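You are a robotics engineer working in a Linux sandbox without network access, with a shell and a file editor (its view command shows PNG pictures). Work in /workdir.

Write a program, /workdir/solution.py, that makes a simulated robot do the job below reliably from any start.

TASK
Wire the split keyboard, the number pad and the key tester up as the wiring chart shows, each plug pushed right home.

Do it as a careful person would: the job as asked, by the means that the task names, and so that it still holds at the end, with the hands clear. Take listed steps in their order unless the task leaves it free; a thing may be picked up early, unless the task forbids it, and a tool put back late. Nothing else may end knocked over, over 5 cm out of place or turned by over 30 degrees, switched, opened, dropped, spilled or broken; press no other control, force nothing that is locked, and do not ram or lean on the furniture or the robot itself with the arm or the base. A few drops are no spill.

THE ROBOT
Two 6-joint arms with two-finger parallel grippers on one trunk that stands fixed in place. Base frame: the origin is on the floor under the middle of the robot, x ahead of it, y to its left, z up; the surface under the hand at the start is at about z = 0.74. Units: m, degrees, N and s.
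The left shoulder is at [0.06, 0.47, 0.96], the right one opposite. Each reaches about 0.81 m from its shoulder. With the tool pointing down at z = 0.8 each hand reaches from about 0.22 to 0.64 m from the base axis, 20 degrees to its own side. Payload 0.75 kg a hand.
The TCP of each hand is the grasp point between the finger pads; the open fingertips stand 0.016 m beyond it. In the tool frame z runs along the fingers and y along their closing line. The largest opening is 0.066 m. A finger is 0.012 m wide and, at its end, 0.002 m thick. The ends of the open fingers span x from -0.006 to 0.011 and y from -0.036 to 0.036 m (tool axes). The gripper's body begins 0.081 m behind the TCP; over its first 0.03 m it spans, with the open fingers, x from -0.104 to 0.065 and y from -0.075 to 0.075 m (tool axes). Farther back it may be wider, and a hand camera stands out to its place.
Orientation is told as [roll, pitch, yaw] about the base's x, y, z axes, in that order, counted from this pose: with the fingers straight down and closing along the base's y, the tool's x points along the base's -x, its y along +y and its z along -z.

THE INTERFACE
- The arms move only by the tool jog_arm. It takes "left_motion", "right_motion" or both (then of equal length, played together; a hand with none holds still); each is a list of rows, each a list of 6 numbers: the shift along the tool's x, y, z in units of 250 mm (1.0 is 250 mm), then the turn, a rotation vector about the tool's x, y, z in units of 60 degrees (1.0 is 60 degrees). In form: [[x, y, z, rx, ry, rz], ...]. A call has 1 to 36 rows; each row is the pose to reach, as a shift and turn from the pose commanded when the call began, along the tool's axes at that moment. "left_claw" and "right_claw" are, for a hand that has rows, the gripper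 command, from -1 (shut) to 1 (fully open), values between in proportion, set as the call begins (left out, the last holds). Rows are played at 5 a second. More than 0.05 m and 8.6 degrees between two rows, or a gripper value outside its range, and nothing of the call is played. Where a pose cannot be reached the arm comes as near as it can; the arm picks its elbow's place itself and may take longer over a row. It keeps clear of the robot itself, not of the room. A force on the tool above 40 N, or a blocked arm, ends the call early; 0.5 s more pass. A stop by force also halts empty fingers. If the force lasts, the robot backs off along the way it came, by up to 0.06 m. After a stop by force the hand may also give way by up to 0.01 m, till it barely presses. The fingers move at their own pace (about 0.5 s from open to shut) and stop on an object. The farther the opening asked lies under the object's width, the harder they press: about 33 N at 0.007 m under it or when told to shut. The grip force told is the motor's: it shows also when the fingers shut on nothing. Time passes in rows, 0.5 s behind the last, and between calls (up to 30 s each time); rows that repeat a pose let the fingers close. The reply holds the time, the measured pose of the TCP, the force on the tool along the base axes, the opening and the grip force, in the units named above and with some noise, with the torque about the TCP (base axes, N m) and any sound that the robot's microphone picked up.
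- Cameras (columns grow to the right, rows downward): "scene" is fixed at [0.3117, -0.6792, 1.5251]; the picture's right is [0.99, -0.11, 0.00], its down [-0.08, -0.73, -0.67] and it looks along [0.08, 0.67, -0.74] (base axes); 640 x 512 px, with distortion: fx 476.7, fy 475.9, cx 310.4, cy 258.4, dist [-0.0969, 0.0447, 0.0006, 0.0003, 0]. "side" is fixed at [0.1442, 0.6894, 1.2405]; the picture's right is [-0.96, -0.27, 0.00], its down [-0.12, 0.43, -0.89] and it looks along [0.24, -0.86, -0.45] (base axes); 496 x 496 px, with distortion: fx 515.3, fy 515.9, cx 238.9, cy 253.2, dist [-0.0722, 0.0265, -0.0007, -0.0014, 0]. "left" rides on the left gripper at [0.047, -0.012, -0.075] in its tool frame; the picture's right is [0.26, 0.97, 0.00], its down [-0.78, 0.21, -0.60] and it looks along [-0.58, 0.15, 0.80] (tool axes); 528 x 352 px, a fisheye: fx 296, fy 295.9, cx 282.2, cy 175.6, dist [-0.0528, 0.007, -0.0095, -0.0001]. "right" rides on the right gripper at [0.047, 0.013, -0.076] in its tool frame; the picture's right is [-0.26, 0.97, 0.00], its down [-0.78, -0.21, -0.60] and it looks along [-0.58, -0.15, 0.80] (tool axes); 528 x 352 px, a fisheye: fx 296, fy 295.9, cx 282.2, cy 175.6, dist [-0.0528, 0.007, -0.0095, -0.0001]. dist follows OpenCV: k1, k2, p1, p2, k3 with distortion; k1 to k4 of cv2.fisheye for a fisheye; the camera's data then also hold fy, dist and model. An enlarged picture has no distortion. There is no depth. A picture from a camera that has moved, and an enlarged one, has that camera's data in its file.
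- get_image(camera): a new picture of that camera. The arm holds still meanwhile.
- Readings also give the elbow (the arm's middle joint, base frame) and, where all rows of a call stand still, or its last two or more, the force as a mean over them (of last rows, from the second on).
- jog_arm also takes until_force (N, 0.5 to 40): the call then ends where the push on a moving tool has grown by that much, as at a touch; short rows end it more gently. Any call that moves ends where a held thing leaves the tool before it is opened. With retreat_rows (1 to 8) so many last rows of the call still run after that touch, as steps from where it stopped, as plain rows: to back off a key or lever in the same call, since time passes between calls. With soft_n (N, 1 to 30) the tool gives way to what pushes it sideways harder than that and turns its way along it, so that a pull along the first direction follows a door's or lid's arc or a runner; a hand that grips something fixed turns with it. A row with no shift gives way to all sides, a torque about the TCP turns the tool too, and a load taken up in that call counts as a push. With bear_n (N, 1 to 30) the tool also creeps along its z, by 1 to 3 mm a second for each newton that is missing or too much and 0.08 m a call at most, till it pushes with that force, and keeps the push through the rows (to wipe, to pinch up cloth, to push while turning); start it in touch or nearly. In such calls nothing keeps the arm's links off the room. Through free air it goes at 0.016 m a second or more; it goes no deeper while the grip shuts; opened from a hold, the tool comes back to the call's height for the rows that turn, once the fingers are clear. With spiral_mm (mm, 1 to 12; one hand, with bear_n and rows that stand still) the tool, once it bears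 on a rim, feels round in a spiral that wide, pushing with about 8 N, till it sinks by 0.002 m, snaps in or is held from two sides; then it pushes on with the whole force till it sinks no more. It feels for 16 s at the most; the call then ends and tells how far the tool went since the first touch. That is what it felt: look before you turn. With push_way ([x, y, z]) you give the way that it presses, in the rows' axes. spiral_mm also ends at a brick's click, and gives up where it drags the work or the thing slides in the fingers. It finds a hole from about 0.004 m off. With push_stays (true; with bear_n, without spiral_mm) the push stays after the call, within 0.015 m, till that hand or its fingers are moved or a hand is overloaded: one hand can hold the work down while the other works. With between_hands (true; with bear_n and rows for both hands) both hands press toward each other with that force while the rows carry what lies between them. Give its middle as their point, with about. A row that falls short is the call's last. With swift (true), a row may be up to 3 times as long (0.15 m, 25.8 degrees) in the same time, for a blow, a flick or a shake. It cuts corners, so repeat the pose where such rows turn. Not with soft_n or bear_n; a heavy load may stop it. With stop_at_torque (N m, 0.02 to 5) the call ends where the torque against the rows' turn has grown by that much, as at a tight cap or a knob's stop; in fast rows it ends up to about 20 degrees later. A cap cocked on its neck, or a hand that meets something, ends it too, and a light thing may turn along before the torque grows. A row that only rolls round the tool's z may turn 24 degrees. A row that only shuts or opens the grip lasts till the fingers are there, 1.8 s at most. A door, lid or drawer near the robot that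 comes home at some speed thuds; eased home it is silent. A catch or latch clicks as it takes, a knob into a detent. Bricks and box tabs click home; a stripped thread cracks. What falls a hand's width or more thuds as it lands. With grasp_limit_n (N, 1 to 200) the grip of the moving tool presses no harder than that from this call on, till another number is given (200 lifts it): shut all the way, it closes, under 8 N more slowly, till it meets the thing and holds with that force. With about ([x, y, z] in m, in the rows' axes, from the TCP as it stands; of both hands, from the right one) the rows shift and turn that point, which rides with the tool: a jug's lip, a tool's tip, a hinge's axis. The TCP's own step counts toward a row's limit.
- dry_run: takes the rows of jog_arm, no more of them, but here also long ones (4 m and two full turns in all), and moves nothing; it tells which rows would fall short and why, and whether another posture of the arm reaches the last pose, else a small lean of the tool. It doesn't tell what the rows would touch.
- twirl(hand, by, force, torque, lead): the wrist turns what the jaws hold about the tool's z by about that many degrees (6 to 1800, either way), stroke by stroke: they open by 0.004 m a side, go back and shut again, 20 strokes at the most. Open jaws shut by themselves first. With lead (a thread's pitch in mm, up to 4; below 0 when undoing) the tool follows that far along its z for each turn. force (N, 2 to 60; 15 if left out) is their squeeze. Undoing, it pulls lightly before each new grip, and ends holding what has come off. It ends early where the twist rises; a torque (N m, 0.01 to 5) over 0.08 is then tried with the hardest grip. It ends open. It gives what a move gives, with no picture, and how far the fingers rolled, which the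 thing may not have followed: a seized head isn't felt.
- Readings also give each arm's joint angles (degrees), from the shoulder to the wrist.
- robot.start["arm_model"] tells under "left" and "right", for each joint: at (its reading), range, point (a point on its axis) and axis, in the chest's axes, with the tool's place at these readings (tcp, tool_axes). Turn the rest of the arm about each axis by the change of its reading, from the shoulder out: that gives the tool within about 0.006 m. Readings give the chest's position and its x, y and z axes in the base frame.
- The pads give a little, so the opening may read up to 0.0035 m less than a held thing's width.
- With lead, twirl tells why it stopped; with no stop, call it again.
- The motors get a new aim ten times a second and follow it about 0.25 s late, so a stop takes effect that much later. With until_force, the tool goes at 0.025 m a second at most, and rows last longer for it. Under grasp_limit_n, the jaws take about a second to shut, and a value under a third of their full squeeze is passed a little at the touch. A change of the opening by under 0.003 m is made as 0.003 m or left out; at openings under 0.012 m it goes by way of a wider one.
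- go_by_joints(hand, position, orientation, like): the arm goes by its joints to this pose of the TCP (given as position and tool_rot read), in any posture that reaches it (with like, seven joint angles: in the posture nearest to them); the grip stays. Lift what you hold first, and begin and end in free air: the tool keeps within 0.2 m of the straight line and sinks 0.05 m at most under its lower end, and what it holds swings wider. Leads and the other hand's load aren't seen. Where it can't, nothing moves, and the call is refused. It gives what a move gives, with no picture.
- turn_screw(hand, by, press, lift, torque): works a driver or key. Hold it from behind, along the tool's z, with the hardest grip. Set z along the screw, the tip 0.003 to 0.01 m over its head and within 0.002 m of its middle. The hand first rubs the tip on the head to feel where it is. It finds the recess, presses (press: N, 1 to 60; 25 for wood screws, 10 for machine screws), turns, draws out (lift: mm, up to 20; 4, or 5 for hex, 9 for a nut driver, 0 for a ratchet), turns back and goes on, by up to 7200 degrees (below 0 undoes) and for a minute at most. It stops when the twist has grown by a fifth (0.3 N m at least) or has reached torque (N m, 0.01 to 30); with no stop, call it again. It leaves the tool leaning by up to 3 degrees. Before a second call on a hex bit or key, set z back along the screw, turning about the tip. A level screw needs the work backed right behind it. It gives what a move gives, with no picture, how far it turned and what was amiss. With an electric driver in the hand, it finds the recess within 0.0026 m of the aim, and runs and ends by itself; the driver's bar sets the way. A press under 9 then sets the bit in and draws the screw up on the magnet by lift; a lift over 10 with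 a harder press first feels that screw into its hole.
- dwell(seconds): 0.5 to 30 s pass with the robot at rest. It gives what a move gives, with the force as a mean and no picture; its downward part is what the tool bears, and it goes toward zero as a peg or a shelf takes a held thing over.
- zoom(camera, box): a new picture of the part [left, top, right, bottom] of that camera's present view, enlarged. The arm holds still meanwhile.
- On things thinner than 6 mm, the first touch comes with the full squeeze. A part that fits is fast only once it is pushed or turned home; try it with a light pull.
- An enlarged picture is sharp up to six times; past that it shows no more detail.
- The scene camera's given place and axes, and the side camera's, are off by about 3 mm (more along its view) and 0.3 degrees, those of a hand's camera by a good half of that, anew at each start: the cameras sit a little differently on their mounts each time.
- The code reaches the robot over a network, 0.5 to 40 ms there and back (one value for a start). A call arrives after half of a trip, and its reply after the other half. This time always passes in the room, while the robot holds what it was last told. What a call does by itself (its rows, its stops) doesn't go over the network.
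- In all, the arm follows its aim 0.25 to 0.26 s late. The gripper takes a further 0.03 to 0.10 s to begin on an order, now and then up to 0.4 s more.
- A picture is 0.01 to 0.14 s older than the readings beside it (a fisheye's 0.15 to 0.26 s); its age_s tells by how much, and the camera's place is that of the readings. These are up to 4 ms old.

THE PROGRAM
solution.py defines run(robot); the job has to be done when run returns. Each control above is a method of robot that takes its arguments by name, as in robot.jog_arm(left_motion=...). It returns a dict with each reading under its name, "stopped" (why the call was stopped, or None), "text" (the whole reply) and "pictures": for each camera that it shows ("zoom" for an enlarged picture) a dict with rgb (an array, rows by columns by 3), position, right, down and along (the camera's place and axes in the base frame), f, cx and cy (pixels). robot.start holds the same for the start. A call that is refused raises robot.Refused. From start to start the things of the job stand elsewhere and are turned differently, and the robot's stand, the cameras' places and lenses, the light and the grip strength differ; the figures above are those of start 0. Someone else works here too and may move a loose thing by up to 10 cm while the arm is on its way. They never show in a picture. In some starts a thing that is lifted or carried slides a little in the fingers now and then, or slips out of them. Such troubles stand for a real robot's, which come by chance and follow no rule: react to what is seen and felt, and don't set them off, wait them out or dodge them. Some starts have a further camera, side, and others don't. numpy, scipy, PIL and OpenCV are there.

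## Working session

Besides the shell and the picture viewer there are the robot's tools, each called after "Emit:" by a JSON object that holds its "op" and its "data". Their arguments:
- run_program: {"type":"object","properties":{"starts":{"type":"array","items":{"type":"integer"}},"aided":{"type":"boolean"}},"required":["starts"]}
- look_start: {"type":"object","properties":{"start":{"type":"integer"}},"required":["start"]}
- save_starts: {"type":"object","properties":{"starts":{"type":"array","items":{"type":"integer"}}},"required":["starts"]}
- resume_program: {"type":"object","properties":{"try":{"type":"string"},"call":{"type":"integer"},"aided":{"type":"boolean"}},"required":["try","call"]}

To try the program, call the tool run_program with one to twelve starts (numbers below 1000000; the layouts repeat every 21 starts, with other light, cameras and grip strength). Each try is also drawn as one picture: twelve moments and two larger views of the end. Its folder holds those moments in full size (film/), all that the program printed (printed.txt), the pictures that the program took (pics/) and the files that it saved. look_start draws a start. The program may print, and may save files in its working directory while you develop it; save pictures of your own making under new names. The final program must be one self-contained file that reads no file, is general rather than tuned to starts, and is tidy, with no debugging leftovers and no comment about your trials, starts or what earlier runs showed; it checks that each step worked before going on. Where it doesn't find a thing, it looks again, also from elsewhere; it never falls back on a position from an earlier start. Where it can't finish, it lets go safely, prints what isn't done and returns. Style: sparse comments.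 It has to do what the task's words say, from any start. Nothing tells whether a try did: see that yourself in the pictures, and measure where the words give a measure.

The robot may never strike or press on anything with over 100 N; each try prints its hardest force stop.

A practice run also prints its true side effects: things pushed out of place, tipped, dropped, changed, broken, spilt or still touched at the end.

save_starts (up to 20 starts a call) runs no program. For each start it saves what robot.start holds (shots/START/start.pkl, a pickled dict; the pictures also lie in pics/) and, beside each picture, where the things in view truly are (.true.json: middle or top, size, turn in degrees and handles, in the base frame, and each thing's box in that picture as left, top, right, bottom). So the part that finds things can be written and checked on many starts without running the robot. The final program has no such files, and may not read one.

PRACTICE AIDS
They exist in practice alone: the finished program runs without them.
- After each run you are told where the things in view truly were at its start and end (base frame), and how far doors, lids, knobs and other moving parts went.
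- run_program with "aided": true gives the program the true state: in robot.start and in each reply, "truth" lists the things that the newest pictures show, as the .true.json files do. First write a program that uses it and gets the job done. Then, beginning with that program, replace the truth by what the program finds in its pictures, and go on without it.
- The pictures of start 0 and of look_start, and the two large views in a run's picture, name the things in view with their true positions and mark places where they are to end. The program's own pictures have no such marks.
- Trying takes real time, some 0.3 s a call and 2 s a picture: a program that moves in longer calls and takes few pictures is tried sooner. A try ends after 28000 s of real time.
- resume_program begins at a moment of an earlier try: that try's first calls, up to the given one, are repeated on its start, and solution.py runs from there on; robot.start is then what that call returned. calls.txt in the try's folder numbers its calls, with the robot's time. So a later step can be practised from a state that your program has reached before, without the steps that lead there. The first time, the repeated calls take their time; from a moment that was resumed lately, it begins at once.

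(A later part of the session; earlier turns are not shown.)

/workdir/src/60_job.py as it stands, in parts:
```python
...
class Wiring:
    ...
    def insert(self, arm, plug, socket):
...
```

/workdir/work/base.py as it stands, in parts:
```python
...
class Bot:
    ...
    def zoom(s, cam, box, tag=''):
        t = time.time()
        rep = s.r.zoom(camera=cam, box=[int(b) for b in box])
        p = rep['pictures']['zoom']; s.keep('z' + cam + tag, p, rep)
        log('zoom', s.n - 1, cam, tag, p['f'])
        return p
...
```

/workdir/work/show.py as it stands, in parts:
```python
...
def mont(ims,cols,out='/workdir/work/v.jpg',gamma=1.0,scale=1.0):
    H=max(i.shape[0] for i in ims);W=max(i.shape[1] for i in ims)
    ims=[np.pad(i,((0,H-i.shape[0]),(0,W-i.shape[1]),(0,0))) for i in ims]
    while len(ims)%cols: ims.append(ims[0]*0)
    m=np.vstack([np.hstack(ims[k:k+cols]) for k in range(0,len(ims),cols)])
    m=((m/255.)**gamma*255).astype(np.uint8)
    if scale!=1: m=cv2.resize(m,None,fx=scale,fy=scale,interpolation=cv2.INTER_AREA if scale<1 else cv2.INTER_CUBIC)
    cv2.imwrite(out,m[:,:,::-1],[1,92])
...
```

```bash
cd /workdir && cat src/10_geometry.py src/20_sockets.py src/30_plugs.py
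```

```text
import cv2
import numpy as np
from scipy.ndimage import gaussian_filter1d
from scipy.spatial.transform import Rotation

MM = 1e-3
TABLE = 0.74
EYE = np.eye(3)
UP = EYE[2]
FINGERS_DOWN = np.diag([-1.0, 1.0, -1.0])
inv = np.linalg.inv
norm = np.linalg.norm


def frame(R=EYE, p=(0, 0, 0)):
    T = np.eye(4)
    T[:3, :3], T[:3, 3] = R, p
    return T


def shift(x=0.0, y=0.0, z=0.0):
    return frame(p=(x, y, z))


def turned(vector):
    return cv2.Rodrigues(np.array(vector, float))[0]


def turn_of(R):
    return Rotation.from_matrix(R).as_rotvec()


def euler(roll=0.0, pitch=0.0, yaw=0.0):
    return Rotation.from_euler('xyz', [roll, pitch, yaw], degrees=True).as_matrix()


def angles(T):
    return Rotation.from_matrix(T[:3, :3]).as_euler('xyz', degrees=True)


def heading(T):
    return float(np.degrees(np.arctan2(T[1, 0], T[0, 0])))


def level(T):
    return frame(euler(yaw=heading(T)), T[:3, 3])


def carry(T, points):
    return np.asarray(points, float) @ T[:3, :3].T + T[:3, 3]


def gap(A, B):
    """Shift and turn from A to B, in A's axes."""
    D = inv(A) @ B
    return np.r_[D[:3, 3], turn_of(D[:3, :3])]


def stepped(T, step):
    return T @ frame(turned(step[3:]), step[:3])


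def spread(mm, degrees):
    return np.r_[np.ones(3) * mm * MM, np.ones(3) * np.radians(degrees)]


def unit(v):
    return v / (norm(v, axis=-1, keepdims=True) + 1e-12)


def sample(image, uv, outside=0.0):
    uv = uv.astype(np.float32)
    return cv2.remap(image, uv[..., 0], uv[..., 1], cv2.INTER_LINEAR, borderValue=(outside,) * 3)


class View:
    """A picture with its camera. pose is the camera's frame: x right, y down, z along."""

    def __init__(self, picture):
        self.rgb = np.asarray(picture['rgb'], np.float32)
        self.size = np.array(self.rgb.shape[1::-1])
        axes = np.array([picture['right'], picture['down'], picture['along']], float).T
        self.pose = frame(Rotation.from_matrix(axes).as_matrix(), picture['position'])
        self.f = np.array([picture['f'], picture.get('fy', picture['f'])], float)
        self.centre = np.array([picture['cx'], picture['cy']], float)
        self.model, self.dist = picture.get('model'), picture.get('dist')
        self.hidden = np.zeros(self.rgb.shape[:2], np.uint8)

    def lens(self, points):
        x, y, z = np.moveaxis(np.asarray(points, float), -1, 0)
        k = self.dist
        if self.model == 'fisheye':
            r = np.hypot(x, y) + 1e-12
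            a = np.minimum(np.arctan2(r, z), 1.15)
            gain = a * (1 + k[0] * a**2 + k[1] * a**4 + k[2] * a**6 + k[3] * a**8) / r
            x, y = x * gain, y * gain
        else:
            z = np.maximum(z, MM)
            x, y = x / z, y / z
            if self.model and k is not None:
                r = np.minimum(x * x + y * y, 1.0)
                gain = 1 + k[0] * r + k[1] * r**2 + k[4] * r**3
                x, y = (x * gain + 2 * k[2] * x * y + k[3] * (r + 2 * x * x),
                        y * gain + 2 * k[3] * x * y + k[2] * (r + 2 * y * y))
        return np.stack([x, y], -1) * self.f + self.centre

    def pixels(self, points, T=np.eye(4)):
        return self.lens(carry(inv(self.pose) @ T, points))

    def scale(self, T):
        """Pixels a millimetre at T."""
        return self.f[0] * MM / max(carry(inv(self.pose), T[:3, 3])[2], 0.02)

    def hide(self, outline, margin=0, mask=None):
        mask = self.hidden if mask is None else mask
        hull = cv2.convexHull(np.clip(outline, -5000, 5000).round().astype(np.int32))
        cv2.fillConvexPoly(mask, hull, 1)
        if margin >= 1:
            cv2.polylines(mask, [hull], True, 1, int(2 * margin))

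    def shows(self, uv, mask=None):
        mask = self.hidden if mask is None else mask
        inside = ((uv >= 3) & (uv <= self.size - 4)).all(-1)
        ij = np.clip(uv.round(), 0, self.size - 1).astype(int)
        return inside & (mask[ij[..., 1], ij[..., 0]] == 0)


def find_edges(image, uv, normals, reach):
    """Where the image falls most steeply along each normal: offset (px) and height of the fall."""
    step = 0.5
    offsets = np.arange(-reach - 4, reach + 4.01, step)
    profile = sample(image, uv[:, None] + normals[:, None] * offsets[:, None], np.nan)
    slope = -np.nan_to_num(gaussian_filter1d(profile, 1.1 / step, axis=1, order=1, truncate=3)) / step
    favour = np.where(np.abs(offsets) <= reach, 1 - 0.4 * (offsets / reach)**2, 0)
    k = np.clip((slope * favour).argmax(1), 1, len(offsets) - 2)
    rows = np.arange(len(k))
    for _ in range(2):
        k = np.clip(k + np.stack([slope[rows, k + d] for d in (-1, 0, 1)]).argmax(0) - 1, 1, len(offsets) - 2)
    a, b, c = (slope[rows, k + d] for d in (-1, 0, 1))
    peak = (b >= a) & (b >= c) & (b > 0)
    return offsets[k] + step * np.clip(0.5 * (a - c) / (a - 2 * b + c - 1e-9), -1, 1), 3.5 * b * peak


def fit_pose(view, T, match, reaches, prior, leeway):
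    """Moves T till its outline lies on the edges that match(T, reach) finds; gives T and the share that fits."""
    share = 0.0
    for reach in reaches:
        points, found, normals, good = match(T, reach)
        if good.sum() < 10:
            return T, 0.0
        points, found, normals = points[good], found[good], normals[good]
        tolerance = max(0.6, reach / 4)
        for k in range(5):
            here = view.pixels(points, T)
            miss = ((found - here) * normals).sum(1)
            J = np.stack([((view.pixels(points, stepped(T, 1e-6 * e)) - here) * normals).sum(1) / 1e-6
                          for e in np.eye(6)], 1)
            width = tolerance * (3, 2, 1, 1, 1)[k]
            weight = 1 / (1 + (miss / width)**2)**2 / (1.5 * tolerance)**2
            H = J.T @ (J * weight[:, None]) + np.diag(leeway**-2.0)
            T = stepped(T, np.linalg.solve(H, J.T @ (weight * miss) + gap(T, prior) / leeway**2))
        miss = ((found - view.pixels(points, T)) * normals).sum(1)
        share = (np.abs(miss) < max(1.0, 0.12 * view.scale(T))).sum() / len(good)
    return T, share


# Sockets. Frame: middle of the plate, x into the device, z up. Sizes in mm.
PLATE = (20.1, 10.85)
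HOLES = {'barrel': (6.65, 6.65), 'usb_a': (13.25, 5.75), 'usb_c': (9.65, 3.7), 'jack': (4.65, 4.65)}
SOCKET_HEIGHTS = {'barrel': 28.5 * MM, 'usb_a': 28.5 * MM, 'usb_c': 14 * MM, 'jack': 14 * MM}
ROUND = ('barrel', 'jack')
HOLE_RISE = 0.3


def on_face(yz, rise=0.0):
    return np.concatenate([np.full(yz.shape[:-1] + (1,), -rise), yz], -1) * MM


def rectangle(size, counts):
    points, normals = [], []
    for side in (-1, 1):
        for axis in (0, 1):
            p, n = np.zeros((2, counts[1 - axis], 2))
            p[:, 1 - axis] = np.linspace(-1, 1, len(p)) * (size[1 - axis] / 2 - min(1.2, size[1] / 8))
            p[:, axis], n[:, axis] = side * size[axis] / 2, side
            points.append(p)
            normals.append(n)
    return np.vstack(points), np.vstack(normals)


def socket_outline(kind):
    """Outline points, and a step from each towards its darker side."""
    p, n = rectangle(PLATE, (30, 16))
    points, steps = [on_face(p)], [on_face(n)]
    if kind in ROUND:
        a = np.linspace(0, 2 * np.pi, 32, endpoint=False)
        n = np.c_[np.cos(a), np.sin(a)]
        p = n * HOLES[kind] / 2
    elif kind:
        p, n = rectangle(HOLES[kind], (14, 6))
    if kind:
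        points.append(on_face(p, HOLE_RISE))
        steps.append(on_face(-n))
    return np.vstack(points), np.vstack(steps)


def socket_pattern(kind, yz):
    y, z = np.abs(yz[..., 0]), np.abs(yz[..., 1])
    w, h = HOLES[kind]
    hole = np.hypot(y, z) < w / 2 if kind in ROUND else (y < w / 2) & (z < h / 2)
    return ((y < PLATE[0] / 2) & (z < PLATE[1] / 2) & ~hole).astype(np.float32)


def face_grid(half_width, low, high, step):
    return np.stack(np.meshgrid(np.arange(-half_width, half_width + 1e-6, step),
                                np.arange(low, high + 1e-6, step)), -1)


def shade(view):
    if not hasattr(view, 'shade'):
        view.shade = np.log(cv2.GaussianBlur(view.rgb @ np.float32([0.5, 0.4, 0.1]), (0, 0), 0.6) + 12)
        view.grey = view.rgb @ np.float32([0.5, 0.4, 0.1])
    return view.shade


def likeness(view, T, kind):
    """Correlation of what shows at T with a socket of this kind, and the share of it that shows."""
    yz = face_grid(12, -7.4, 6.8, 0.3)
    uv = view.pixels(on_face(yz), T)
    seen = view.shows(uv)
    pattern = socket_pattern(kind, yz)[seen]
    if seen.mean() < 0.1 or pattern.std() < 0.1:
        return 0.0, 0.0
    return float(np.nan_to_num(np.corrcoef(sample(shade(view), uv)[seen], pattern)[0, 1])), float(seen.mean())


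def fit_socket(view, T, kind, leeway, reach=0.8):
    shade(view)
    points, steps = socket_outline(kind)
    along = np.cross(steps, EYE[0])

    def match(T, reach):
        uv = view.pixels(points, T)
        tangent = view.pixels(points + 0.01 * along, T) - uv
        normals = unit(tangent[:, ::-1] * [1, -1])
        normals *= np.sign(((view.pixels(points + 0.01 * steps, T) - uv) * normals).sum(1))[:, None]
        seen = view.shows(uv)
        if not seen.any():
            return points, uv, normals, seen
        uv, normals = uv[seen], normals[seen]
        offset, fall = find_edges(view.grey, uv, normals, reach)
        found = uv + normals * offset[:, None]
        return points[seen], found, normals, (fall > max(2.5, 0.3 * np.median(fall))) & view.shows(found)

    reaches = np.maximum(np.array([1, 0.6, 0.3, 0.2]) * reach * view.scale(T), [3, 2.5, 2, 2])
    return fit_pose(view, T, match, reaches, T, leeway)


def search_face(view, T, kinds, half_width, half_height, slants, least):
    """Likely sockets in the plane of T, of which at least a given share shows: (correlation, frame), best first."""
    step = 0.5
    yz = face_grid(half_width + 14, -half_height - 9, half_height + 9, step)
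    uv = view.pixels(on_face(yz), T)
    seen = view.shows(uv).astype(np.float32)
    image = sample(cv2.GaussianBlur(shade(view), (0, 0), max(0.5, 0.2 * view.scale(T))), uv)
    image = (image - np.median(image)) * seen
    local = face_grid(14, -9, 9, step)
    best = 0.0
    for slant in slants:
        warped = np.stack([local[..., 0], local[..., 1] - slant * local[..., 0]], -1)
        window = ((np.abs(warped[..., 0]) < 12) & (np.abs(warped[..., 1]) < 7.1)).astype(np.float32)
        count = cv2.matchTemplate(seen, window, cv2.TM_CCORR) + 1e-3
        mean = cv2.matchTemplate(image, window, cv2.TM_CCORR) / count
        variance = cv2.matchTemplate(image**2, window, cv2.TM_CCORR) / count - mean**2
        for kind in kinds:
            pattern = socket_pattern(kind, warped)
            lit = cv2.matchTemplate(seen, pattern, cv2.TM_CCORR) / count
            both = cv2.matchTemplate(image, pattern, cv2.TM_CCORR) / count
            score = (both - mean * lit) / np.sqrt((np.abs(variance) + 0.002) * (np.abs(lit - lit**2) + 0.01))
            best = np.maximum(best, score * (count > least * window.sum()))
    peaks = np.argwhere((best > 0.45) & (best >= cv2.dilate(best, np.ones((9, 17), np.uint8))))
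    middle = np.array(local.shape[:2]) // 2
    found = [(float(best[tuple(at)]), T @ shift(*on_face(yz[tuple(at + middle)]))) for at in peaks]
    return sorted(found, key=lambda item: -item[0])


def find_sockets(view, T, depth, half_width, half_height):
    """All sockets that show whole in a box about T (mm), as (kind, frame)."""
    found, tried, sockets = [], [], []
    for x in np.linspace(-depth, depth, 1 + 2 * int(np.ceil(depth / 14))):
        found += search_face(view, T @ shift(x * MM), ('barrel', 'usb_a', 'usb_c'), half_width, half_height,
                             (-0.2, -0.1, 0, 0.1, 0.2), 0.9)
    for first, S in sorted(found, key=lambda item: -item[0]):
        spot = view.pixels(S[:3, 3])
        if len(tried) >= 8 or any(norm(spot - other) < 4 * view.scale(S) for other in tried):
            continue
        tried.append(spot)
        S, _ = fit_socket(view, S, None, spread(20, [4, 4, 15]), 1.6)
        kind = max(HOLES, key=lambda kind: likeness(view, S, kind)[0])
        S, share = fit_socket(view, S, kind, spread(20, 10), 0.6)
        score, seen = likeness(view, S, kind)
        upright = S[2, 2] > np.cos(np.radians(11)) and abs(S[2, 3] - TABLE - SOCKET_HEIGHTS[kind]) < 0.02
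        log('    cand', kind, S[:3, 3] * 1e3, angles(S), '%.2f %.2f %.2f %.2f' % (first, share, score, seen)) if score > 0.7 else 0
        if share > 0.75 and score > 0.8 and seen > 0.9 and upright:
            if all(norm(S[:3, 3] - other[:3, 3]) > 0.01 for _, other in sockets):
                sockets.append((kind, S))
    return sockets


# Plugs. Frame: middle of the body's front, x along the pin, z up. Sizes in mm.
BODIES = {'barrel': (26, 11, 11, 2.0), 'usb_a': (26, 16, 9, 1.5), 'usb_c': (26, 13, 8.3, 1.5), 'jack': (26, 10, 10, 2.0)}
PINS = {'barrel': (9, 5.5, 5.5), 'usb_a': (8, 12, 4.5), 'usb_c': (6, 8.4, 2.6), 'jack': (13, 3.5, 3.5)}
SLEEVE = (10, 7.6, 5.2)
CABLES = {'red': ('barrel', 'barrel'), 'blue': ('usb_a', 'usb_c'),
          'yellow': ('usb_a', 'usb_c'), 'green': ('jack', 'jack')}
TINTS = {'red': (1, -0.6, -0.4), 'yellow': (0.5, 0.5, -1), 'blue': (-0.4, -0.6, 1), 'green': (-0.5, 1, -0.5)}
CORNERS = np.array([[x, y, z] for x in (-1, 1) for y in (-1, 1) for z in (-1, 1)], float)
BALL = unit(np.array([[x, y, z] for x in range(5) for y in range(5) for z in range(5) if x + y + z == 4], float))


def body_points(kind):
    length, width, height, radius = BODIES[kind]
    inner = np.array([length, width, height]) / 2 - radius
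    return ((CORNERS[:, None] * (inner + radius * BALL)).reshape(-1, 3) - [length / 2, 0, 0]) * MM


def ring(x, diameter):
    a = np.linspace(0, 2 * np.pi, 24, endpoint=False)
    return np.c_[np.full(24, x), np.cos(a) * diameter / 2, np.sin(a) * diameter / 2] * MM


def pin_points(kind):
    if kind in ROUND:
        return np.vstack([ring(0, PINS[kind][1]), ring(PINS[kind][0], PINS[kind][1])])
    return (CORNERS + [1, 0, 0]) * PINS[kind] / 2 * MM


def sleeve_points(kind):
    back = -BODIES[kind][0]
    return np.vstack([ring(back, SLEEVE[1]), ring(back - SLEEVE[0], SLEEVE[2])])


def silhouette(view, T, cloud, spacing=0.7):
    """Evenly spaced points on the outline of a convex cloud, their pixels and outward normals."""
    uv = view.pixels(cloud, T)
    hull = cv2.convexHull(uv.astype(np.float32), returnPoints=False)[:, 0]
    hull = np.r_[hull, hull[0]]
    sides = np.diff(uv[hull], axis=0)
    run = np.r_[0, np.cumsum(norm(sides, axis=1) + 1e-9)]
    at = np.arange(0, run[-1], max(1.0, spacing * view.scale(T)))
    k = np.searchsorted(run, at, 'right') - 1
    part = ((at - run[k]) / (run[k + 1] - run[k]))[:, None]
    points = cloud[hull[k]] * (1 - part) + cloud[hull[k + 1]] * part
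    here = view.pixels(points, T)
    normals = unit(sides[k][:, ::-1] * [1, -1])
    normals *= np.sign(((here - here.mean(0)) * normals).sum(1))[:, None]
    return points, here, normals


def tint(view, colour):
    """How much of this colour each pixel has: the amount, and that as a share of its brightness."""
    if not hasattr(view, 'tints'):
        view.tints = {}
    if colour not in view.tints:
        rgb = view.rgb * getattr(view, 'balance', np.ones(3, np.float32))
        r, g, b = np.moveaxis(cv2.GaussianBlur(rgb, (0, 0), 0.8), -1, 0)
        lead = {'red': r - np.maximum(1.25 * g - 0.25 * b, b), 'yellow': 1.1 * np.minimum(r, g) - 0.1 * np.maximum(r, g) - b,
                'blue': b - np.maximum(r, g), 'green': g - np.maximum(r, b)}[colour]
        view.tints[colour] = rgb @ np.float32(TINTS[colour]), lead / (np.maximum(np.maximum(r, g), b) + 10)
    return view.tints[colour]


def fit_plug(view, T, colour, kind, leeway, reach=2.0, prior=None):
    amount, purity = tint(view, colour)
    cloud = body_points(kind)

    def match(T, reach):
        points, uv, normals = silhouette(view, T, cloud)
        scale = view.scale(T)
        mask = view.hidden.copy()
        view.hide(view.pixels(sleeve_points(kind), T), 0.4 * scale + reach / 2, mask)
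        seen = view.shows(uv, mask)
        if not seen.any():
            return points, uv, normals, seen
        points, uv, normals = points[seen], uv[seen], normals[seen]
        fine = reach < max(3.1, 0.35 * scale)
        offset, fall = find_edges(amount if fine else purity, uv, normals, reach)
        found = uv + normals * offset[:, None]
        inner = sample(purity, (found - normals * max(2, 0.7 * scale))[None])[0]
        return points, found, normals, (fall > 0.25 * np.percentile(fall, 70)) & (inner > 0.1)

    reaches = np.maximum(np.array([reach, reach, reach / 2, 0.6, 0.3, 0.3]) * view.scale(T), [4, 4, 3.5, 3.2, 2.5, 2.5])
    return fit_pose(view, T, match, reaches, T if prior is None else prior, leeway)


def patch(x0, x1, y0, y1, step=2.0):
    xs, ys = (np.linspace(a, b, max(1, int(round((b - a) / step)) + 1)) for a, b in ((x0, x1), (y0, y1)))
    return np.stack(np.meshgrid(xs, ys), -1).reshape(-1, 2)


class Floor:
    """The table from above, a pixel a millimetre, as one view shows it."""

    def __init__(self, view, low, high, height):
        self.low, self.height = np.array(low, float), height
        x, y = np.meshgrid(np.arange(low[0], high[0], MM), np.arange(low[1], high[1], MM))
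        uv = view.pixels(np.stack([x, y, np.full_like(x, height)], -1))
        self.seen = view.shows(uv)
        self.masks = {colour: (sample(tint(view, colour)[1], uv) > 0.2) & self.seen for colour in CABLES}
        self.points = np.stack([x, y], -1)
        light = sample(view.rgb.max(2), uv)
        around = cv2.blur(cv2.dilate(light * self.seen, np.ones((21, 21), np.uint8)), (15, 15))
        self.coloured = np.any(list(self.masks.values()), 0)
        self.black = (light < 0.4 * around) & self.seen & ~self.coloured

    def candidates(self, colour):
        """Places that look like a plug's body with its sleeve and cable behind it."""
        mask = self.masks[colour]
        own = np.where(mask, 1, np.where(self.coloured | ~self.seen, 0.45, 0)).astype(np.float32)
        black = np.where(self.black, 1, np.where((self.coloured & ~mask) | ~self.seen, 0.4, 0)).astype(np.float32)
        core = cv2.erode(mask.astype(np.uint8), cv2.getStructuringElement(cv2.MORPH_ELLIPSE, (7, 7)))
        spots = np.argwhere(cv2.dilate(core, np.ones((7, 7), np.uint8))[::2, ::2])[:, ::-1] * 2.0
        spots = spots[::1 + len(spots) // 1500]
        if not len(spots):
            return []
        flank = 11 if CABLES[colour][0] == 'usb_a' else 8.5
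        parts = [(own, patch(-11, 11, -4, 4, 2.7), 1.0), (black, patch(-22, -16, -1, 1), 0.6),
                 (own, patch(-31, -26, 0, 0), 0.2), (own, patch(17.5, 20, -4, 4), -0.4),
                 (own, np.vstack([patch(-10, 10, y, y, 4) for y in (-flank, flank)]), -0.4)]
        yaws = np.arange(-180, 180, 6)
        scores = np.array([sum(weight * sample(image, spots[:, None] + local @ euler(yaw=yaw)[:2, :2].T).mean(1)
                               for image, local, weight in parts) for yaw in yaws])
        best, found = scores.max(0), []
        while best.max() > 0.85 and len(found) < 5:
            k = best.argmax()
            middle = frame(euler(yaw=yaws[scores[:, k].argmax()]), np.r_[self.low + spots[k] * MM, self.height])
            found.append((float(best[k]), middle @ shift(13 * MM)))
            best[norm(spots - spots[k], axis=1) < 14] = 0
        return found


class Plug:
    def __init__(self, colour, kind, pose, quality):
        self.colour, self.kind, self.pose, self.quality = colour, kind, pose, quality

    def middle(self):
        return carry(self.pose, [-13 * MM, 0, 0])


def find_plugs(view, floor, colours, leeway):
    """The plugs of these colours that lie on this piece of floor."""
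    plugs = []
    for colour in colours:
        for score, T in floor.candidates(colour):
            fits = [(*fit_plug(view, T, colour, kind, leeway, 3), kind) for kind in sorted(set(CABLES[colour]))]
            P, share, kind = max(fits, key=lambda fit: fit[1] - abs(fit[0][2, 3] - floor.height) * 5)
            log('  plug', colour, kind, P[:3, 3] * 1e3, angles(P), '%.2f' % score, ['%.2f' % f[1] for f in fits])
            if share > 0.4 and norm(P[:2, 3] - T[:2, 3]) < 0.02:
                plugs.append(Plug(colour, kind, P, share + score))
    return plugs
```

```bash
cd /workdir && grep -nE "JOB|SETBACK|SHIFT|pressed|check|grip|heard|stop" runs/013_start0/log.txt | cut -c1-220; ls runs/013_start0 | grep -v pkl; cat work/show.py work/crop.py work/lib.py
```

```text
153:JOB power pack OUT [420.5 151. 742.3] [-2.6 -0.2 1.6] left -16 0
163:  grip 9.700000000000001 32.7
197:   [175 jog_arm t=206.3] heard: snap
198:  pressed 15 [9.7 3.4 -0.4] 1
200:  check power pack OUT 0.96 1.00 [95.6 59.9] [0.6 0. -1.6] [-0.8 -0.3 0. ]
216:JOB key tester POWER [426.9 48.6 740.5] [4.3 0.6 -29.5] left -16 0
226:  grip 9.700000000000001 33.3
250:   [219 jog_arm t=258.1] heard: snap
251:  pressed 15 [10.7 2.5 -0.7] 1
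253:  check key tester POWER 1.00 1.00 [91.9 60.2] [0.8 0.1 -1.8] [-0.8 -0.2 0. ]
266:JOB key tester USB 2 [436. 183.4 738.4] [0.9 -0.1 -52.2] left -12 0
276:  grip 14.8 32.8
308:   [266 jog_arm t=313.5] heard: snap
309:  pressed 15 [7.5 0.7 0.2] 1
311:  check key tester USB 2 1.00 1.00 [86.7 39. ] [0.2 0.4 -0.7] [-0.3 0.3 0. ]
329:JOB main half LINK [398. -287. 742.] [-0.7 -0.3 17.7] right -8 0
339:  grip 9.0 32.9
370:  pressed 30 [3.9 -1.3 -0.1] 0
398:   [336 jog_arm t=392.4] heard: snap
399:  pressed 21 [14. -0.6 -0.1] 1
401:  check main half LINK 0.90 1.00 [92. 61.7] [1. -0.1 -1.9] [-0.3 0.1 0. ]
419:JOB second half LINK [428.7 -382.8 740.9] [5.9 -0.4 -35.9] right -16 0
429:   [364 jog_arm t=429.6] stops so far: 1, the hardest at 40 N stopped in row 1 (right hand): the force on the tool passed its limit at 40 N (the readings are from after the stop); the commanded pose is now the measur
430:  grip 9.0 33.5
467:   [388 jog_arm t=452.2] heard: snap
468:  pressed 24 [13.6 0.3 0.8] 1
470:  check second half LINK 0.82 1.00 [92.5 62.7] [1.5 -0.2 -2.3] [-0.5 0.1 0. ]
485:JOB number pad USB [433.1 97.5 743. ] [-0.3 0.6 -33. ] None -20 0
486:SHIFT yellow 0 -12 False [372.8 44.5 744.1]
494:  grip 11.700000000000001 33.3
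503:JOB number pad USB [396.9 71.5 739.1] [2.9 -0.2 -23.6] None -20 0
504:SHIFT yellow 0 -12 False [372.8 36.7 744.1]
511:  grip 12.1 32.2
512:   [436 jog_arm t=524.7] heard: pop
531:JOB key tester USB 1 [381.8 -27.1 742. ] [-0.9 -0.1 4.7] left -16 0
541:  grip 14.8 32.9
565:   [475 jog_arm t=572.5] heard: snap
566:  pressed 15 [10. 2.2 -1.6] 1
568:  check key tester USB 1 0.98 0.95 [86.7 38.3] [0.6 0.4 -0.3] [0.3 0.3 0. ]
603:JOB main half USB [393.9 -220.9 735.8] [9.4 -0.9 -59.7] right -16 0
613:  grip 12.1 32.4
655:   [540 jog_arm t=648.4] heard: snap
656:  pressed 21 [6.6 -0.6 0.4] 1
658:  check main half USB 0.83 0.99 [90.2 52.8] [0.4 -0.4 -0.5] [-0. -0.4 0. ]
683:JOB number pad USB [388.1 71.2 746. ] [1.1 0.2 -23.8] None -20 0
684:SHIFT yellow 0 -12 False [399.4 36.4 744.1]
689:SETBACK the yellow plug is not where it was
714:JOB number pad USB [337.7 104.2 740.7] [-1.6 -0.5 146.5] None -20 0
715:SHIFT yellow 0 -12 True [399.4 37. 744.1]
720:SETBACK the yellow plug is not where it was
745:JOB number pad USB [388.9 70.5 745.6] [0.6 0. -23.8] None -20 0
746:SHIFT yellow 0 -12 False [399.4 15.7 744.1]
751:SETBACK the yellow plug is not where it was
776:JOB number pad USB [390.7 69.6 745.9] [0.9 0.1 -23.9] None -20 0
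777:SHIFT yellow 0 -12 False [399.4 34.9 744.1]
783:SETBACK the yellow plug is not where it was
808:JOB number pad USB [337.5 105.2 741.3] [-1.5 -0.4 145.6] None -20 0
809:SHIFT yellow 0 -12 True [399.4 37.9 744.1]
814:SETBACK the yellow plug is not where it was
839:JOB number pad USB [390.9 69.7 746.2] [1.1 0.2 -24. ] None -20 0
840:SHIFT yellow 0 -12 False [399.4 35. 744.1]
846:SETBACK the yellow plug is not where it was
871:JOB number pad USB [388.8 70.3 745.6] [0.6 0. -23.9] None -20 0
872:SHIFT yellow 0 -12 False [399.4 15.5 744.1]
878:SETBACK the yellow plug is not where it was
calls.txt
film
film.png
log.txt
pics
printed.txt
solution.py
import sys,pickle,glob,cv2,numpy as np
def load(run,i):
    f=glob.glob(f'/workdir/runs/{run}*/**/{i:03d}_*.pkl',recursive=True)[0]
    p,r=pickle.load(open(f,'rb'))
    if p['rgb'].ndim<3: p['rgb']=cv2.imdecode(p['rgb'],1)
    return p,r
def mont(ims,cols,out='/workdir/work/v.jpg',gamma=1.0,scale=1.0):
    H=max(i.shape[0] for i in ims);W=max(i.shape[1] for i in ims)
    ims=[np.pad(i,((0,H-i.shape[0]),(0,W-i.shape[1]),(0,0))) for i in ims]
    while len(ims)%cols: ims.append(ims[0]*0)
    m=np.vstack([np.hstack(ims[k:k+cols]) for k in range(0,len(ims),cols)])
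    m=((m/255.)**gamma*255).astype(np.uint8)
    if scale!=1: m=cv2.resize(m,None,fx=scale,fy=scale,interpolation=cv2.INTER_AREA if scale<1 else cv2.INTER_CUBIC)
    cv2.imwrite(out,m[:,:,::-1],[1,92])
if __name__=='__main__':
    run=sys.argv[1]; idx=eval(sys.argv[2]); cols=int(sys.argv[3]); g=float(sys.argv[4]) if len(sys.argv)>4 else 1
    sc=float(sys.argv[5]) if len(sys.argv)>5 else 1
    ims=[]
    for i in idx:
        im=load(run,i)[0]['rgb'].copy(); cv2.putText(im,str(i),(5,20),0,0.6,(255,255,0),2); ims.append(im)
    mont(ims,cols,gamma=g,scale=sc)
import sys
from show import *
run=sys.argv[1]; idx=eval(sys.argv[2]); cols=int(sys.argv[3]); x0,y0,x1,y1=eval(sys.argv[4]); sc=float(sys.argv[5]); g=float(sys.argv[6])
ims=[]
for i in idx:
    im=cv2.resize(load(run,i)[0]['rgb'][y0:y1,x0:x1],None,fx=sc,fy=sc,interpolation=cv2.INTER_CUBIC); cv2.putText(im,str(i),(5,20),0,0.6,(255,0,0),2); ims.append(im)
mont(ims,cols,gamma=g)
import glob,sys
sys.path.insert(0,'/workdir/work')
from show import load,mont
for _f in sorted(glob.glob('/workdir/src/[1-9]*.py')): exec(compile(open(_f).read(),_f,'exec'))
np.set_printoptions(precision=4,suppress=True,linewidth=200)
def dots(im,uv,c=(0,255,0),r=1):
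    for u in uv.reshape(-1,2):
        if np.abs(u).max()<5000: cv2.circle(im,(int(round(u[0]*16)),int(round(u[1]*16))),int(r*16*0.7),c,-1,cv2.LINE_AA,4)
def drawplug(im,v,T,kind):
    dots(im,silhouette(v,T,body_points(kind))[1]); dots(im,silhouette(v,T,pin_points(kind))[1],(255,0,255)); dots(im,silhouette(v,T,sleeve_points(kind))[1],(0,255,255))
def log(*a): pass
def view_of(run,i):
    pic,r=load(run,i); v=View(pic); v.pose=r['pose']; v.tool=r['tool']; v.balance=r['balance']; v.r=r; v.pic=pic
    hide_fingers(v,r[r['side']+'_width'],r['offset'],1.2*MM); return v
def outline(im,v):
    cs,_=cv2.findContours(v.hidden,cv2.RETR_LIST,cv2.CHAIN_APPROX_NONE); cv2.drawContours(im,cs,-1,(255,128,0),1)
```

```bash
cd /workdir && sed -n 471,530p runs/013_start0/log.txt | cut -c1-200; sed -n 1,3p runs/013_start0/calls.txt | cut -c1-300; ls runs/013_start0/film runs/013_start0/pics | head -40
```

```text
pic 104 call 399 t 465
  plug yellow usb_c [433.1 97.5 743. ] [-0.3 0.6 -33. ] 1.58 ['0.49', '0.80']
  plug yellow usb_c [509.2 71.8 745. ] [-0.4 0.5 -2.7] 1.36 ['0.90', '0.93']
  plug yellow usb_a [422.8 111.8 745.5] [-0. 0.3 55.2] 0.86 ['0.49', '0.43']
  plug yellow usb_a [422. 128.2 745.8] [-0. -0.4 79.8] 0.85 ['0.19', '0.16']
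pic 105 call 401 t 468
  plug blue usb_a [381.7 -27.1 741.9] [-1. -0.1 4.7] 1.80 ['0.92', '0.59']
  plug yellow usb_a [504.7 82.1 752.1] [-1.1 -0. -1.6] 1.53 ['0.96', '0.60']
  plug yellow usb_c [434.4 97.5 742.8] [-0.2 0. -32.6] 1.47 ['0.49', '0.71']
  plug yellow usb_c [509.7 86.5 745.1] [-0. -0. -0.4] 1.11 ['0.20', '0.60']
  plug yellow usb_c [376.8 124.2 744.9] [0.1 -0.3 149.7] 1.11 ['0.38', '0.38']
  plug yellow usb_c [447.4 82.1 744.4] [0. -0.2 173.1] 1.09 ['0.32', '0.32']
pic 106 call 404 t 474
  plug blue usb_c [403.6 -213.2 739.1] [-5.1 -0.5 5.6] 1.74 ['0.52', '0.96']
JOB number pad USB [433.1 97.5 743. ] [-0.3 0.6 -33. ] None -20 0
SHIFT yellow 0 -12 False [372.8 44.5 744.1]
pic 107 call 407 t 481
  plug yellow usb_c [434.2 98.4 745.7] [1.9 -1.6 -33.4] 1.78 ['0.50', '0.79']
pic 108 call 409 t 482
  plug yellow usb_c [433.9 99.9 747.1] [-0.6 0.6 -33.5] 1.67 ['0.45', '0.79']
  plug yellow usb_c [446.8 92.3 745.9] [-0.8 1.9 -31.7] 0.90 ['0.28', '0.23']
  down [-2.9 -0.3 -6.3]
  down [-1.3 -0.1 -0.2]
  grip 11.700000000000001 33.3
pic 109 call 420 t 498
  plug blue usb_a [381.9 -26.8 741.9] [-1. -0.2 4.8] 1.80 ['0.93', '0.58']
  plug yellow usb_c [396.9 71.5 739.1] [2.9 -0.2 -23.6] 1.72 ['0.55', '1.00']
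  plug yellow usb_a [503.5 82.4 750.9] [-2.3 -0.4 3.6] 1.58 ['0.98', '0.59']
  plug yellow usb_c [445.2 75.3 744.5] [0. -0.3 -177.6] 1.23 ['0.34', '0.34']
  plug yellow usb_a [472.2 75.8 744.8] [0.1 0. -149.8] 1.08 ['0.25', '0.23']
pic 110 call 423 t 504
  plug blue usb_c [403.4 -213. 738.7] [-5. -0.1 5.6] 1.80 ['0.52', '0.95']
JOB number pad USB [396.9 71.5 739.1] [2.9 -0.2 -23.6] None -20 0
SHIFT yellow 0 -12 False [372.8 36.7 744.1]
pic 111 call 426 t 511
  plug yellow usb_c [395.3 69.9 746.3] [0.3 -1.8 -25.2] 1.80 ['0.85', '0.96']
pic 112 call 428 t 512
  plug yellow usb_c [395.4 70.9 747.3] [-0.7 0.5 -25.2] 1.80 ['0.46', '0.97']
  down [-0.7 -2.4 -7.9]
  down [0.2 -1.5 -0.2]
  grip 12.1 32.2
   [436 jog_arm t=524.7] heard: pop
pic 113 call 439 t 528
  plug blue usb_a [381.8 -27.1 742. ] [-0.9 -0.1 4.7] 1.80 ['0.92', '0.58']
  plug yellow usb_a [471.2 75.7 738.9] [4.7 -0.4 0.6] 1.80 ['0.99', '0.53']
  plug yellow usb_a [390.7 71.3 746.2] [-0.3 -0.3 -23.1] 1.70 ['0.84', '0.58']
  plug yellow usb_c [338.5 103.5 741.2] [-1.3 -0.4 146.7] 1.43 ['0.20', '0.45']
  plug yellow usb_c [338.3 114.5 745.7] [-0.6 0.1 -129.2] 0.89 ['0.25', '0.32']
pic 114 call 442 t 534
  plug blue usb_c [403.4 -213.2 739.2] [-5.1 -0.5 5.5] 1.78 ['0.51', '0.95']
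pic 115 call 445 t 537
  plug yellow usb_c [376.5 322.7 746. ] [-0.4 -0.1 -156.1] 1.36 ['0.30', '0.38']
  plug yellow usb_c [400.8 319.9 744.2] [0.2 -0.2 -150.2] 1.31 ['0.20', '0.27']
  plug yellow usb_a [454.1 323.5 744.2] [0.2 -0. 178.8] 1.30 ['0.73', '0.23']
  plug yellow usb_c [444.4 318.6 745.1] [0. 0. -38.9] 1.29 ['0.19', '0.24']
  plug yellow usb_a [462.7 315.1 743.8] [-0.1 0.4 -52.5] 1.29 ['0.24', '0.20']
pic 116 call 447 t 540
  plug yellow usb_c [339.5 105.5 745.3] [-0.1 0.1 133.9] 1.55 ['0.17', '0.24']
  plug yellow usb_c [387.9 71.6 748.7] [3.5 0.5 -24. ] 1.45 ['0.59', '0.85']
  plug yellow usb_c [346.2 91.3 745.2] [0. 0. 176.7] 1.04 ['0.11', '0.15']
1 2.0 s jog_arm
2 2.8 s go_by_joints
3 5.7 s jog_arm
runs/013_start0/film:
00_0s.png
01_38s.png
02_71s.png
03_107s.png
04_152s.png
05_218s.png
06_304s.png
07_421s.png
08_578s.png
09_679s.png
10_796s.png
11_887s.png

runs/013_start0/pics:
000_left.json
000_left.png
000_right.json
000_right.png
000_scene.json
000_scene.png
000_side.json
000_side.png
005_zoom.json
005_zoom.png
007_zoom.json
007_zoom.png
009_zoom.json
009_zoom.png
012_zoom.json
012_zoom.png
014_zoom.json
014_zoom.png
019_zoom.json
019_zoom.png
022_zoom.json
022_zoom.png
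024_zoom.json
024_zoom.png
026_zoom.json
```

View /workdir/runs/013_start0/film.png

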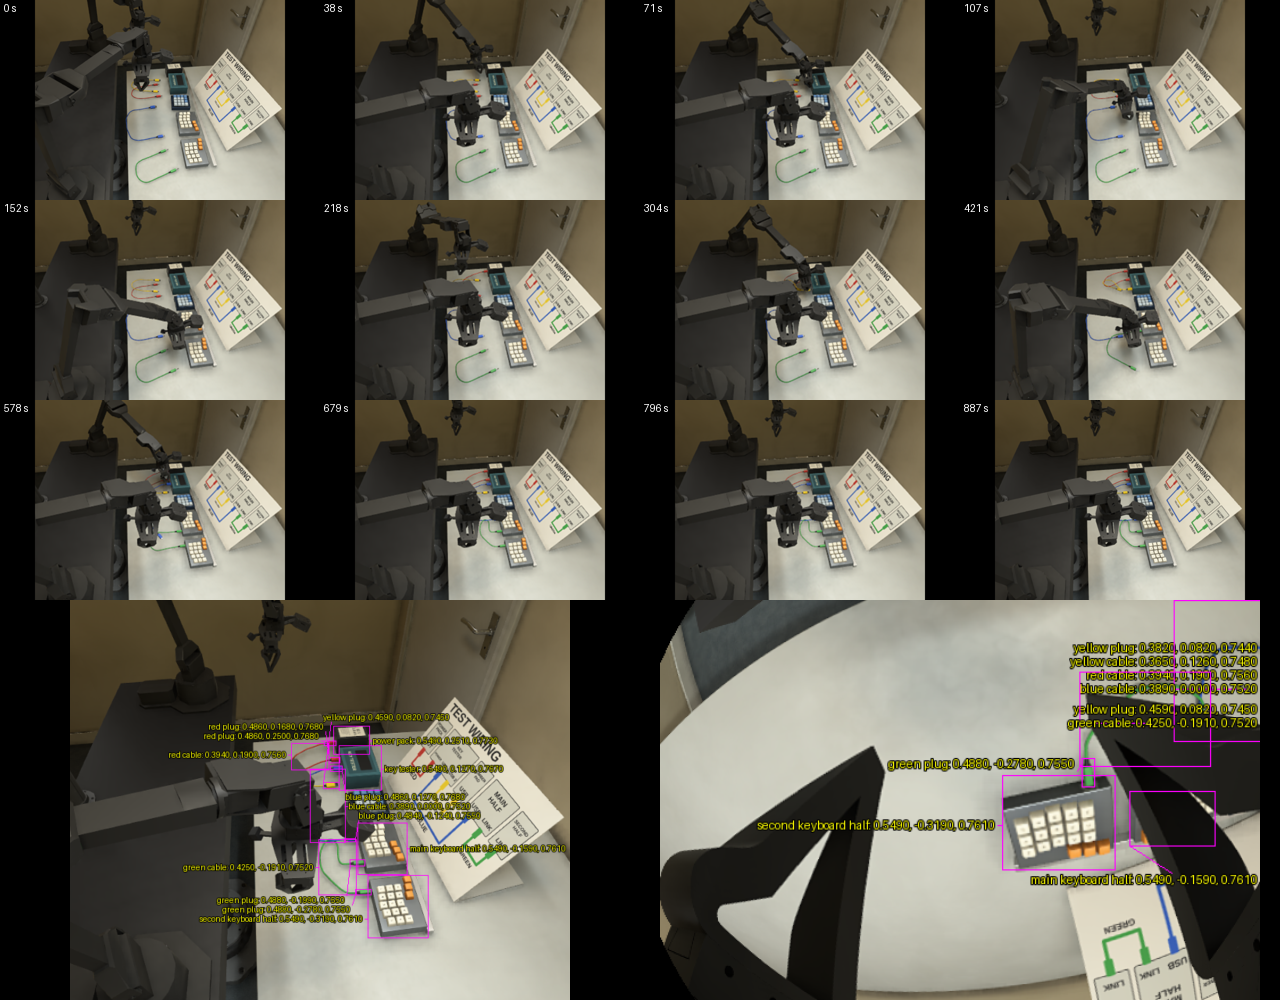

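```bash
cd /workdir && python3 work/show.py 013 "[104,105,107,108,109,111,112,113,116]" 3 0.8 0.9
```

```text
(no output)
```

View /workdir/work/v.jpg

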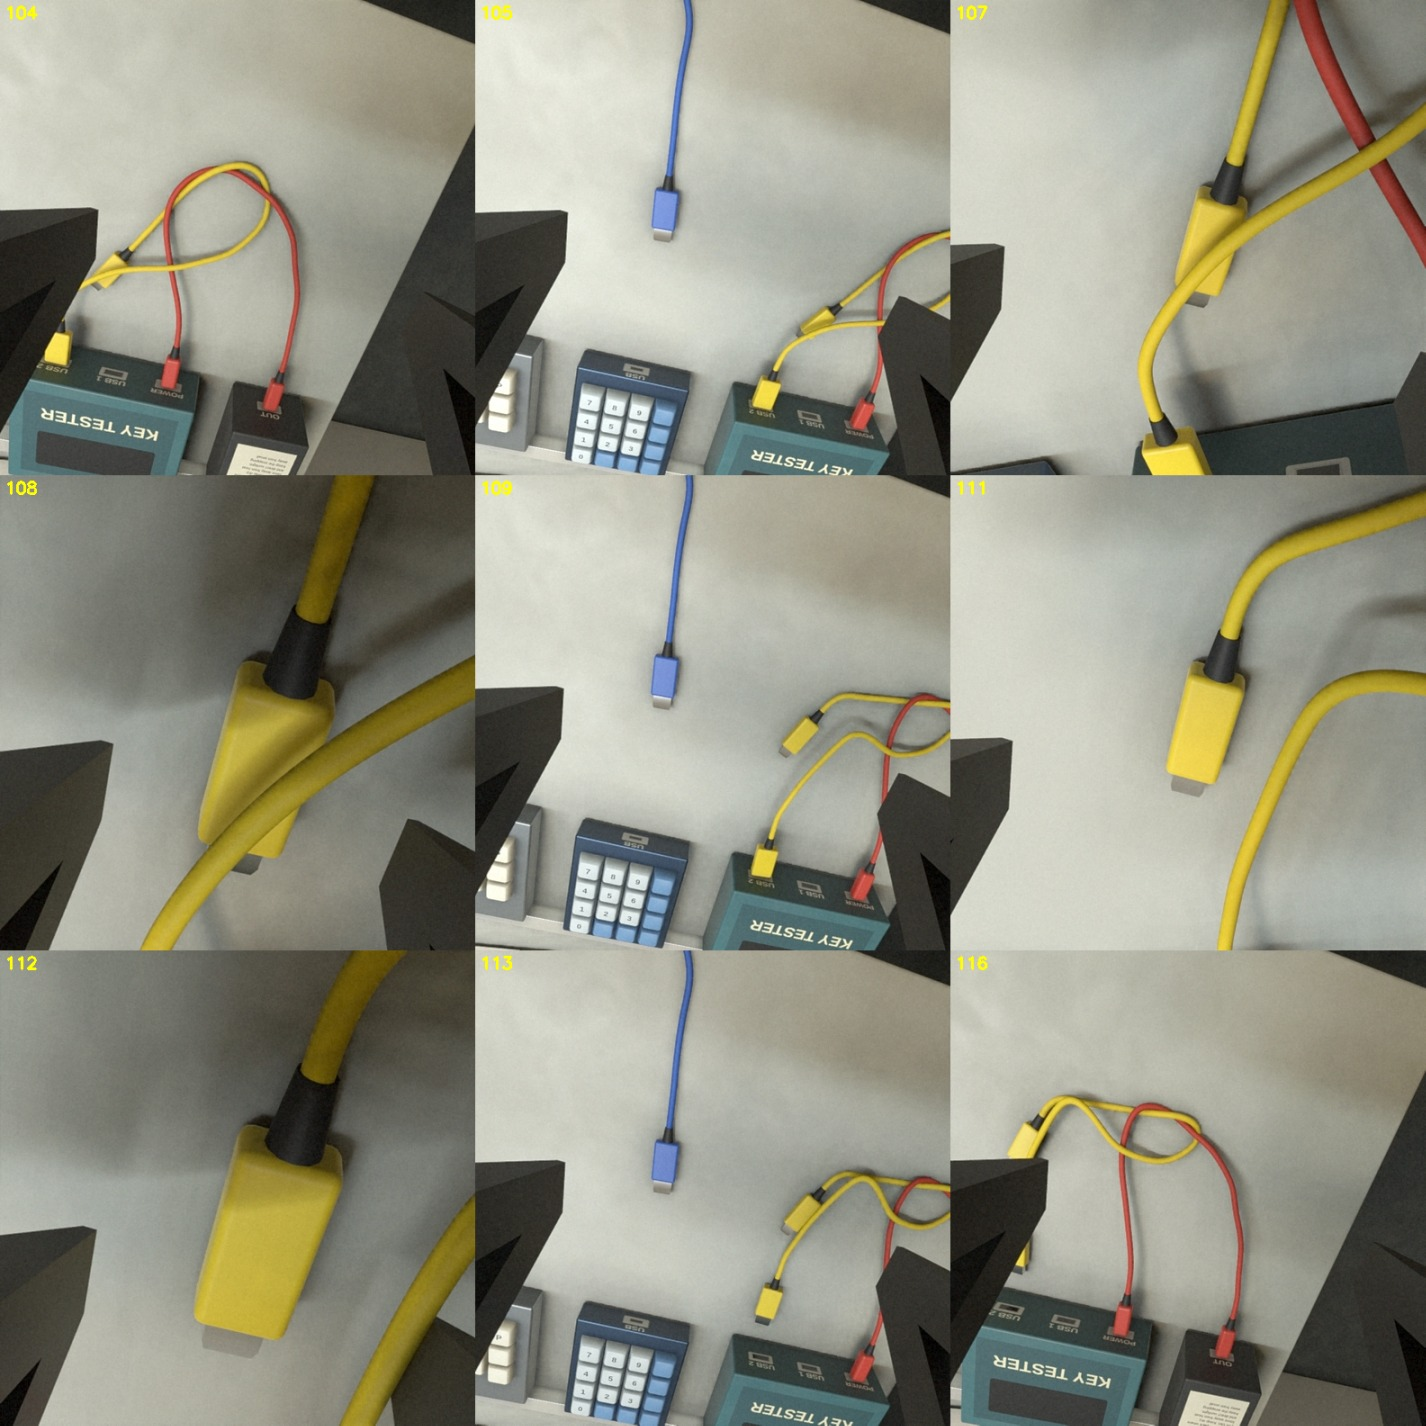

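```bash
cd /workdir && sed -n 408,440p runs/013_start0/calls.txt | tr '\n' ';'; echo; cat runs/013_start0/printed.txt | head; ls runs/013_start0/pics | wc -l
```

```text
408 482.3 s jog_arm;409 482.3 s zoom;410 483.9 s jog_arm;411 485.2 s jog_arm;412 486.5 s jog_arm;413 487.8 s jog_arm;414 489.8 s jog_arm;415 492.5 s jog_arm;416 493.8 s jog_arm;417 494.9 s jog_arm;418 495.8 s jog_arm;419 498.2 s jog_arm;420 498.2 s zoom;421 501.3 s jog_arm;422 503.6 s jog_arm;423 503.6 s zoom;424 507.6 s jog_arm;425 510.7 s jog_arm;426 510.7 s zoom;427 512.4 s jog_arm;428 512.4 s zoom;429 513.9 s jog_arm;430 515.2 s jog_arm;431 516.5 s jog_arm;432 517.8 s jog_arm;433 519.7 s jog_arm;434 522.2 s jog_arm;435 523.5 s jog_arm;436 524.7 s jog_arm;437 525.6 s jog_arm;438 527.9 s jog_arm;439 527.9 s zoom;440 531.2 s jog_arm;
Not done: the yellow plug is not home in number pad USB.
448
```

```bash
cd /workdir && cat > solution.py <<'EOF'
import numpy as np, cv2
def run(robot):
    ims=[]
    def snap(tag, r):
        print(tag, r['left_position'], r['left_contact_force'], r['left_width'], [l for l in r['text'].split('\n') if 'heard' in l])
        a=robot.zoom(camera='left', box=[170,20,400,250])['pictures']['zoom']['rgb']
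        b=robot.zoom(camera='side', box=[80,200,260,380])['pictures']['zoom']['rgb']
        cv2.imwrite(f'x_{tag}_l.png', np.asarray(a)[:,:,::-1]); cv2.imwrite(f'x_{tag}_s.png', np.asarray(b)[:,:,::-1])
    r=robot.dwell(seconds=0.5)
    snap('0', r)
    cv2.imwrite('x_side.png', np.asarray(robot.get_image(camera='side')['pictures']['side']['rgb'])[:,:,::-1])
    r=robot.jog_arm(left_motion=[[0]*6]*3, left_claw=2*0.023/0.066-1)
    snap('1', r)
    for k in range(3):
        r=robot.jog_arm(left_motion=[[0.01,0,-0.04,0,0,0]]*2)
        snap(str(2+k), r)
EOF
```

```text
(no output)
```

Emit:
{"op": "resume_program", "data": {"try": "013_start0", "call": 434, "aided": true}}

```text
start 0: the program ran to its end; ended at 528 s after 16 calls; force stops 1, the hardest at 40 N; side effects: yellow cable is still touched; picture: runs/014_start0/film.png
truly, at the start (base frame, m): red cable middle [0.319, 0.101, 0.743]; red plug middle [0.41, 0.156, 0.745], turned -87.0 degrees; red plug middle [0.416, 0.056, 0.745], turned -87.0 degrees; yellow cable middle [0.321, 0.167, 0.744]; yellow plug middle [0.424, 0.196, 0.744], turned -102.0 degrees; yellow plug middle [0.402, 0.099, 0.744], turned -102.0 degrees; blue cable middle [0.277, -0.125, 0.742]; blue plug middle [0.374, -0.021, 0.744], turned -85.0 degrees; blue plug middle [0.391, -0.21, 0.744], turned -84.0 degrees; green cable middle [0.319, -0.365, 0.743]; green plug middle [0.396, -0.289, 0.745], turned -73.0 degrees; green plug middle [0.426, -0.384, 0.745], turned -73.0 degrees; key tester middle [0.538, 0.128, 0.767], turned -93.0 degrees; power pack middle [0.538, 0.249, 0.773], turned -89.0 degrees; main keyboard half middle [0.535, -0.157, 0.761], turned -93.0 degrees; number pad middle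 [0.528, -0.015, 0.761], turned -96.0 degrees
truly, at the end (base frame, m): red cable middle [0.405, 0.169, 0.759]; red plug middle [0.486, 0.249, 0.768], turned -85.0 degrees; red plug middle [0.486, 0.168, 0.768], turned -87.0 degrees; yellow cable middle [0.363, 0.086, 0.754]; yellow plug middle [0.445, 0.061, 0.747], turned -68.0 degrees; yellow plug middle [0.364, 0.037, 0.745], turned -137.0 degrees; blue cable middle [0.277, -0.125, 0.742]; blue plug middle [0.374, -0.021, 0.744], turned -85.0 degrees; blue plug middle [0.391, -0.21, 0.744], turned -85.0 degrees; green cable middle [0.391, -0.237, 0.749]; green plug middle [0.488, -0.198, 0.755], turned -90.0 degrees; green plug middle [0.488, -0.279, 0.755], turned -90.0 degrees; number pad middle [0.549, -0.017, 0.761], turned -90.0 degrees; key tester middle [0.549, 0.127, 0.767], turned -90.0 degrees; power pack middle [0.549, 0.251, 0.773], turned -90.0 degrees; main keyboard half middle [0.548, -0.158, 0.761], turned -90.0 degrees
0 [0.3771, 0.0468, 0.7619] [3.7, 1.9, 5.7] 0.0121 []
1 [0.3743, 0.0466, 0.7598] [4.9, 2.9, 2.4] 0.023 []
2 [0.3732, 0.0493, 0.7593] [8.2, -1.1, -0.9] 0.023 []
3 [0.3505, 0.0419, 0.762] [2.3, -1.1, -1.4] 0.023 ['heard: pop']
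4 [0.3478, 0.0423, 0.7725] [1.3, -1.6, -1.7] 0.023 []
```

```bash
cd /workdir && python3 - <<'EOF'
import sys; sys.path.insert(0,'work')
from show import mont
import cv2
ims=[cv2.imread(f'runs/014_start0/x_{k}_{c}.png')[:,:,::-1] for c in 'ls' for k in (0,2,3)]
mont(ims,3,gamma=0.8,scale=0.9)
EOF
```

```text
(no output)
```

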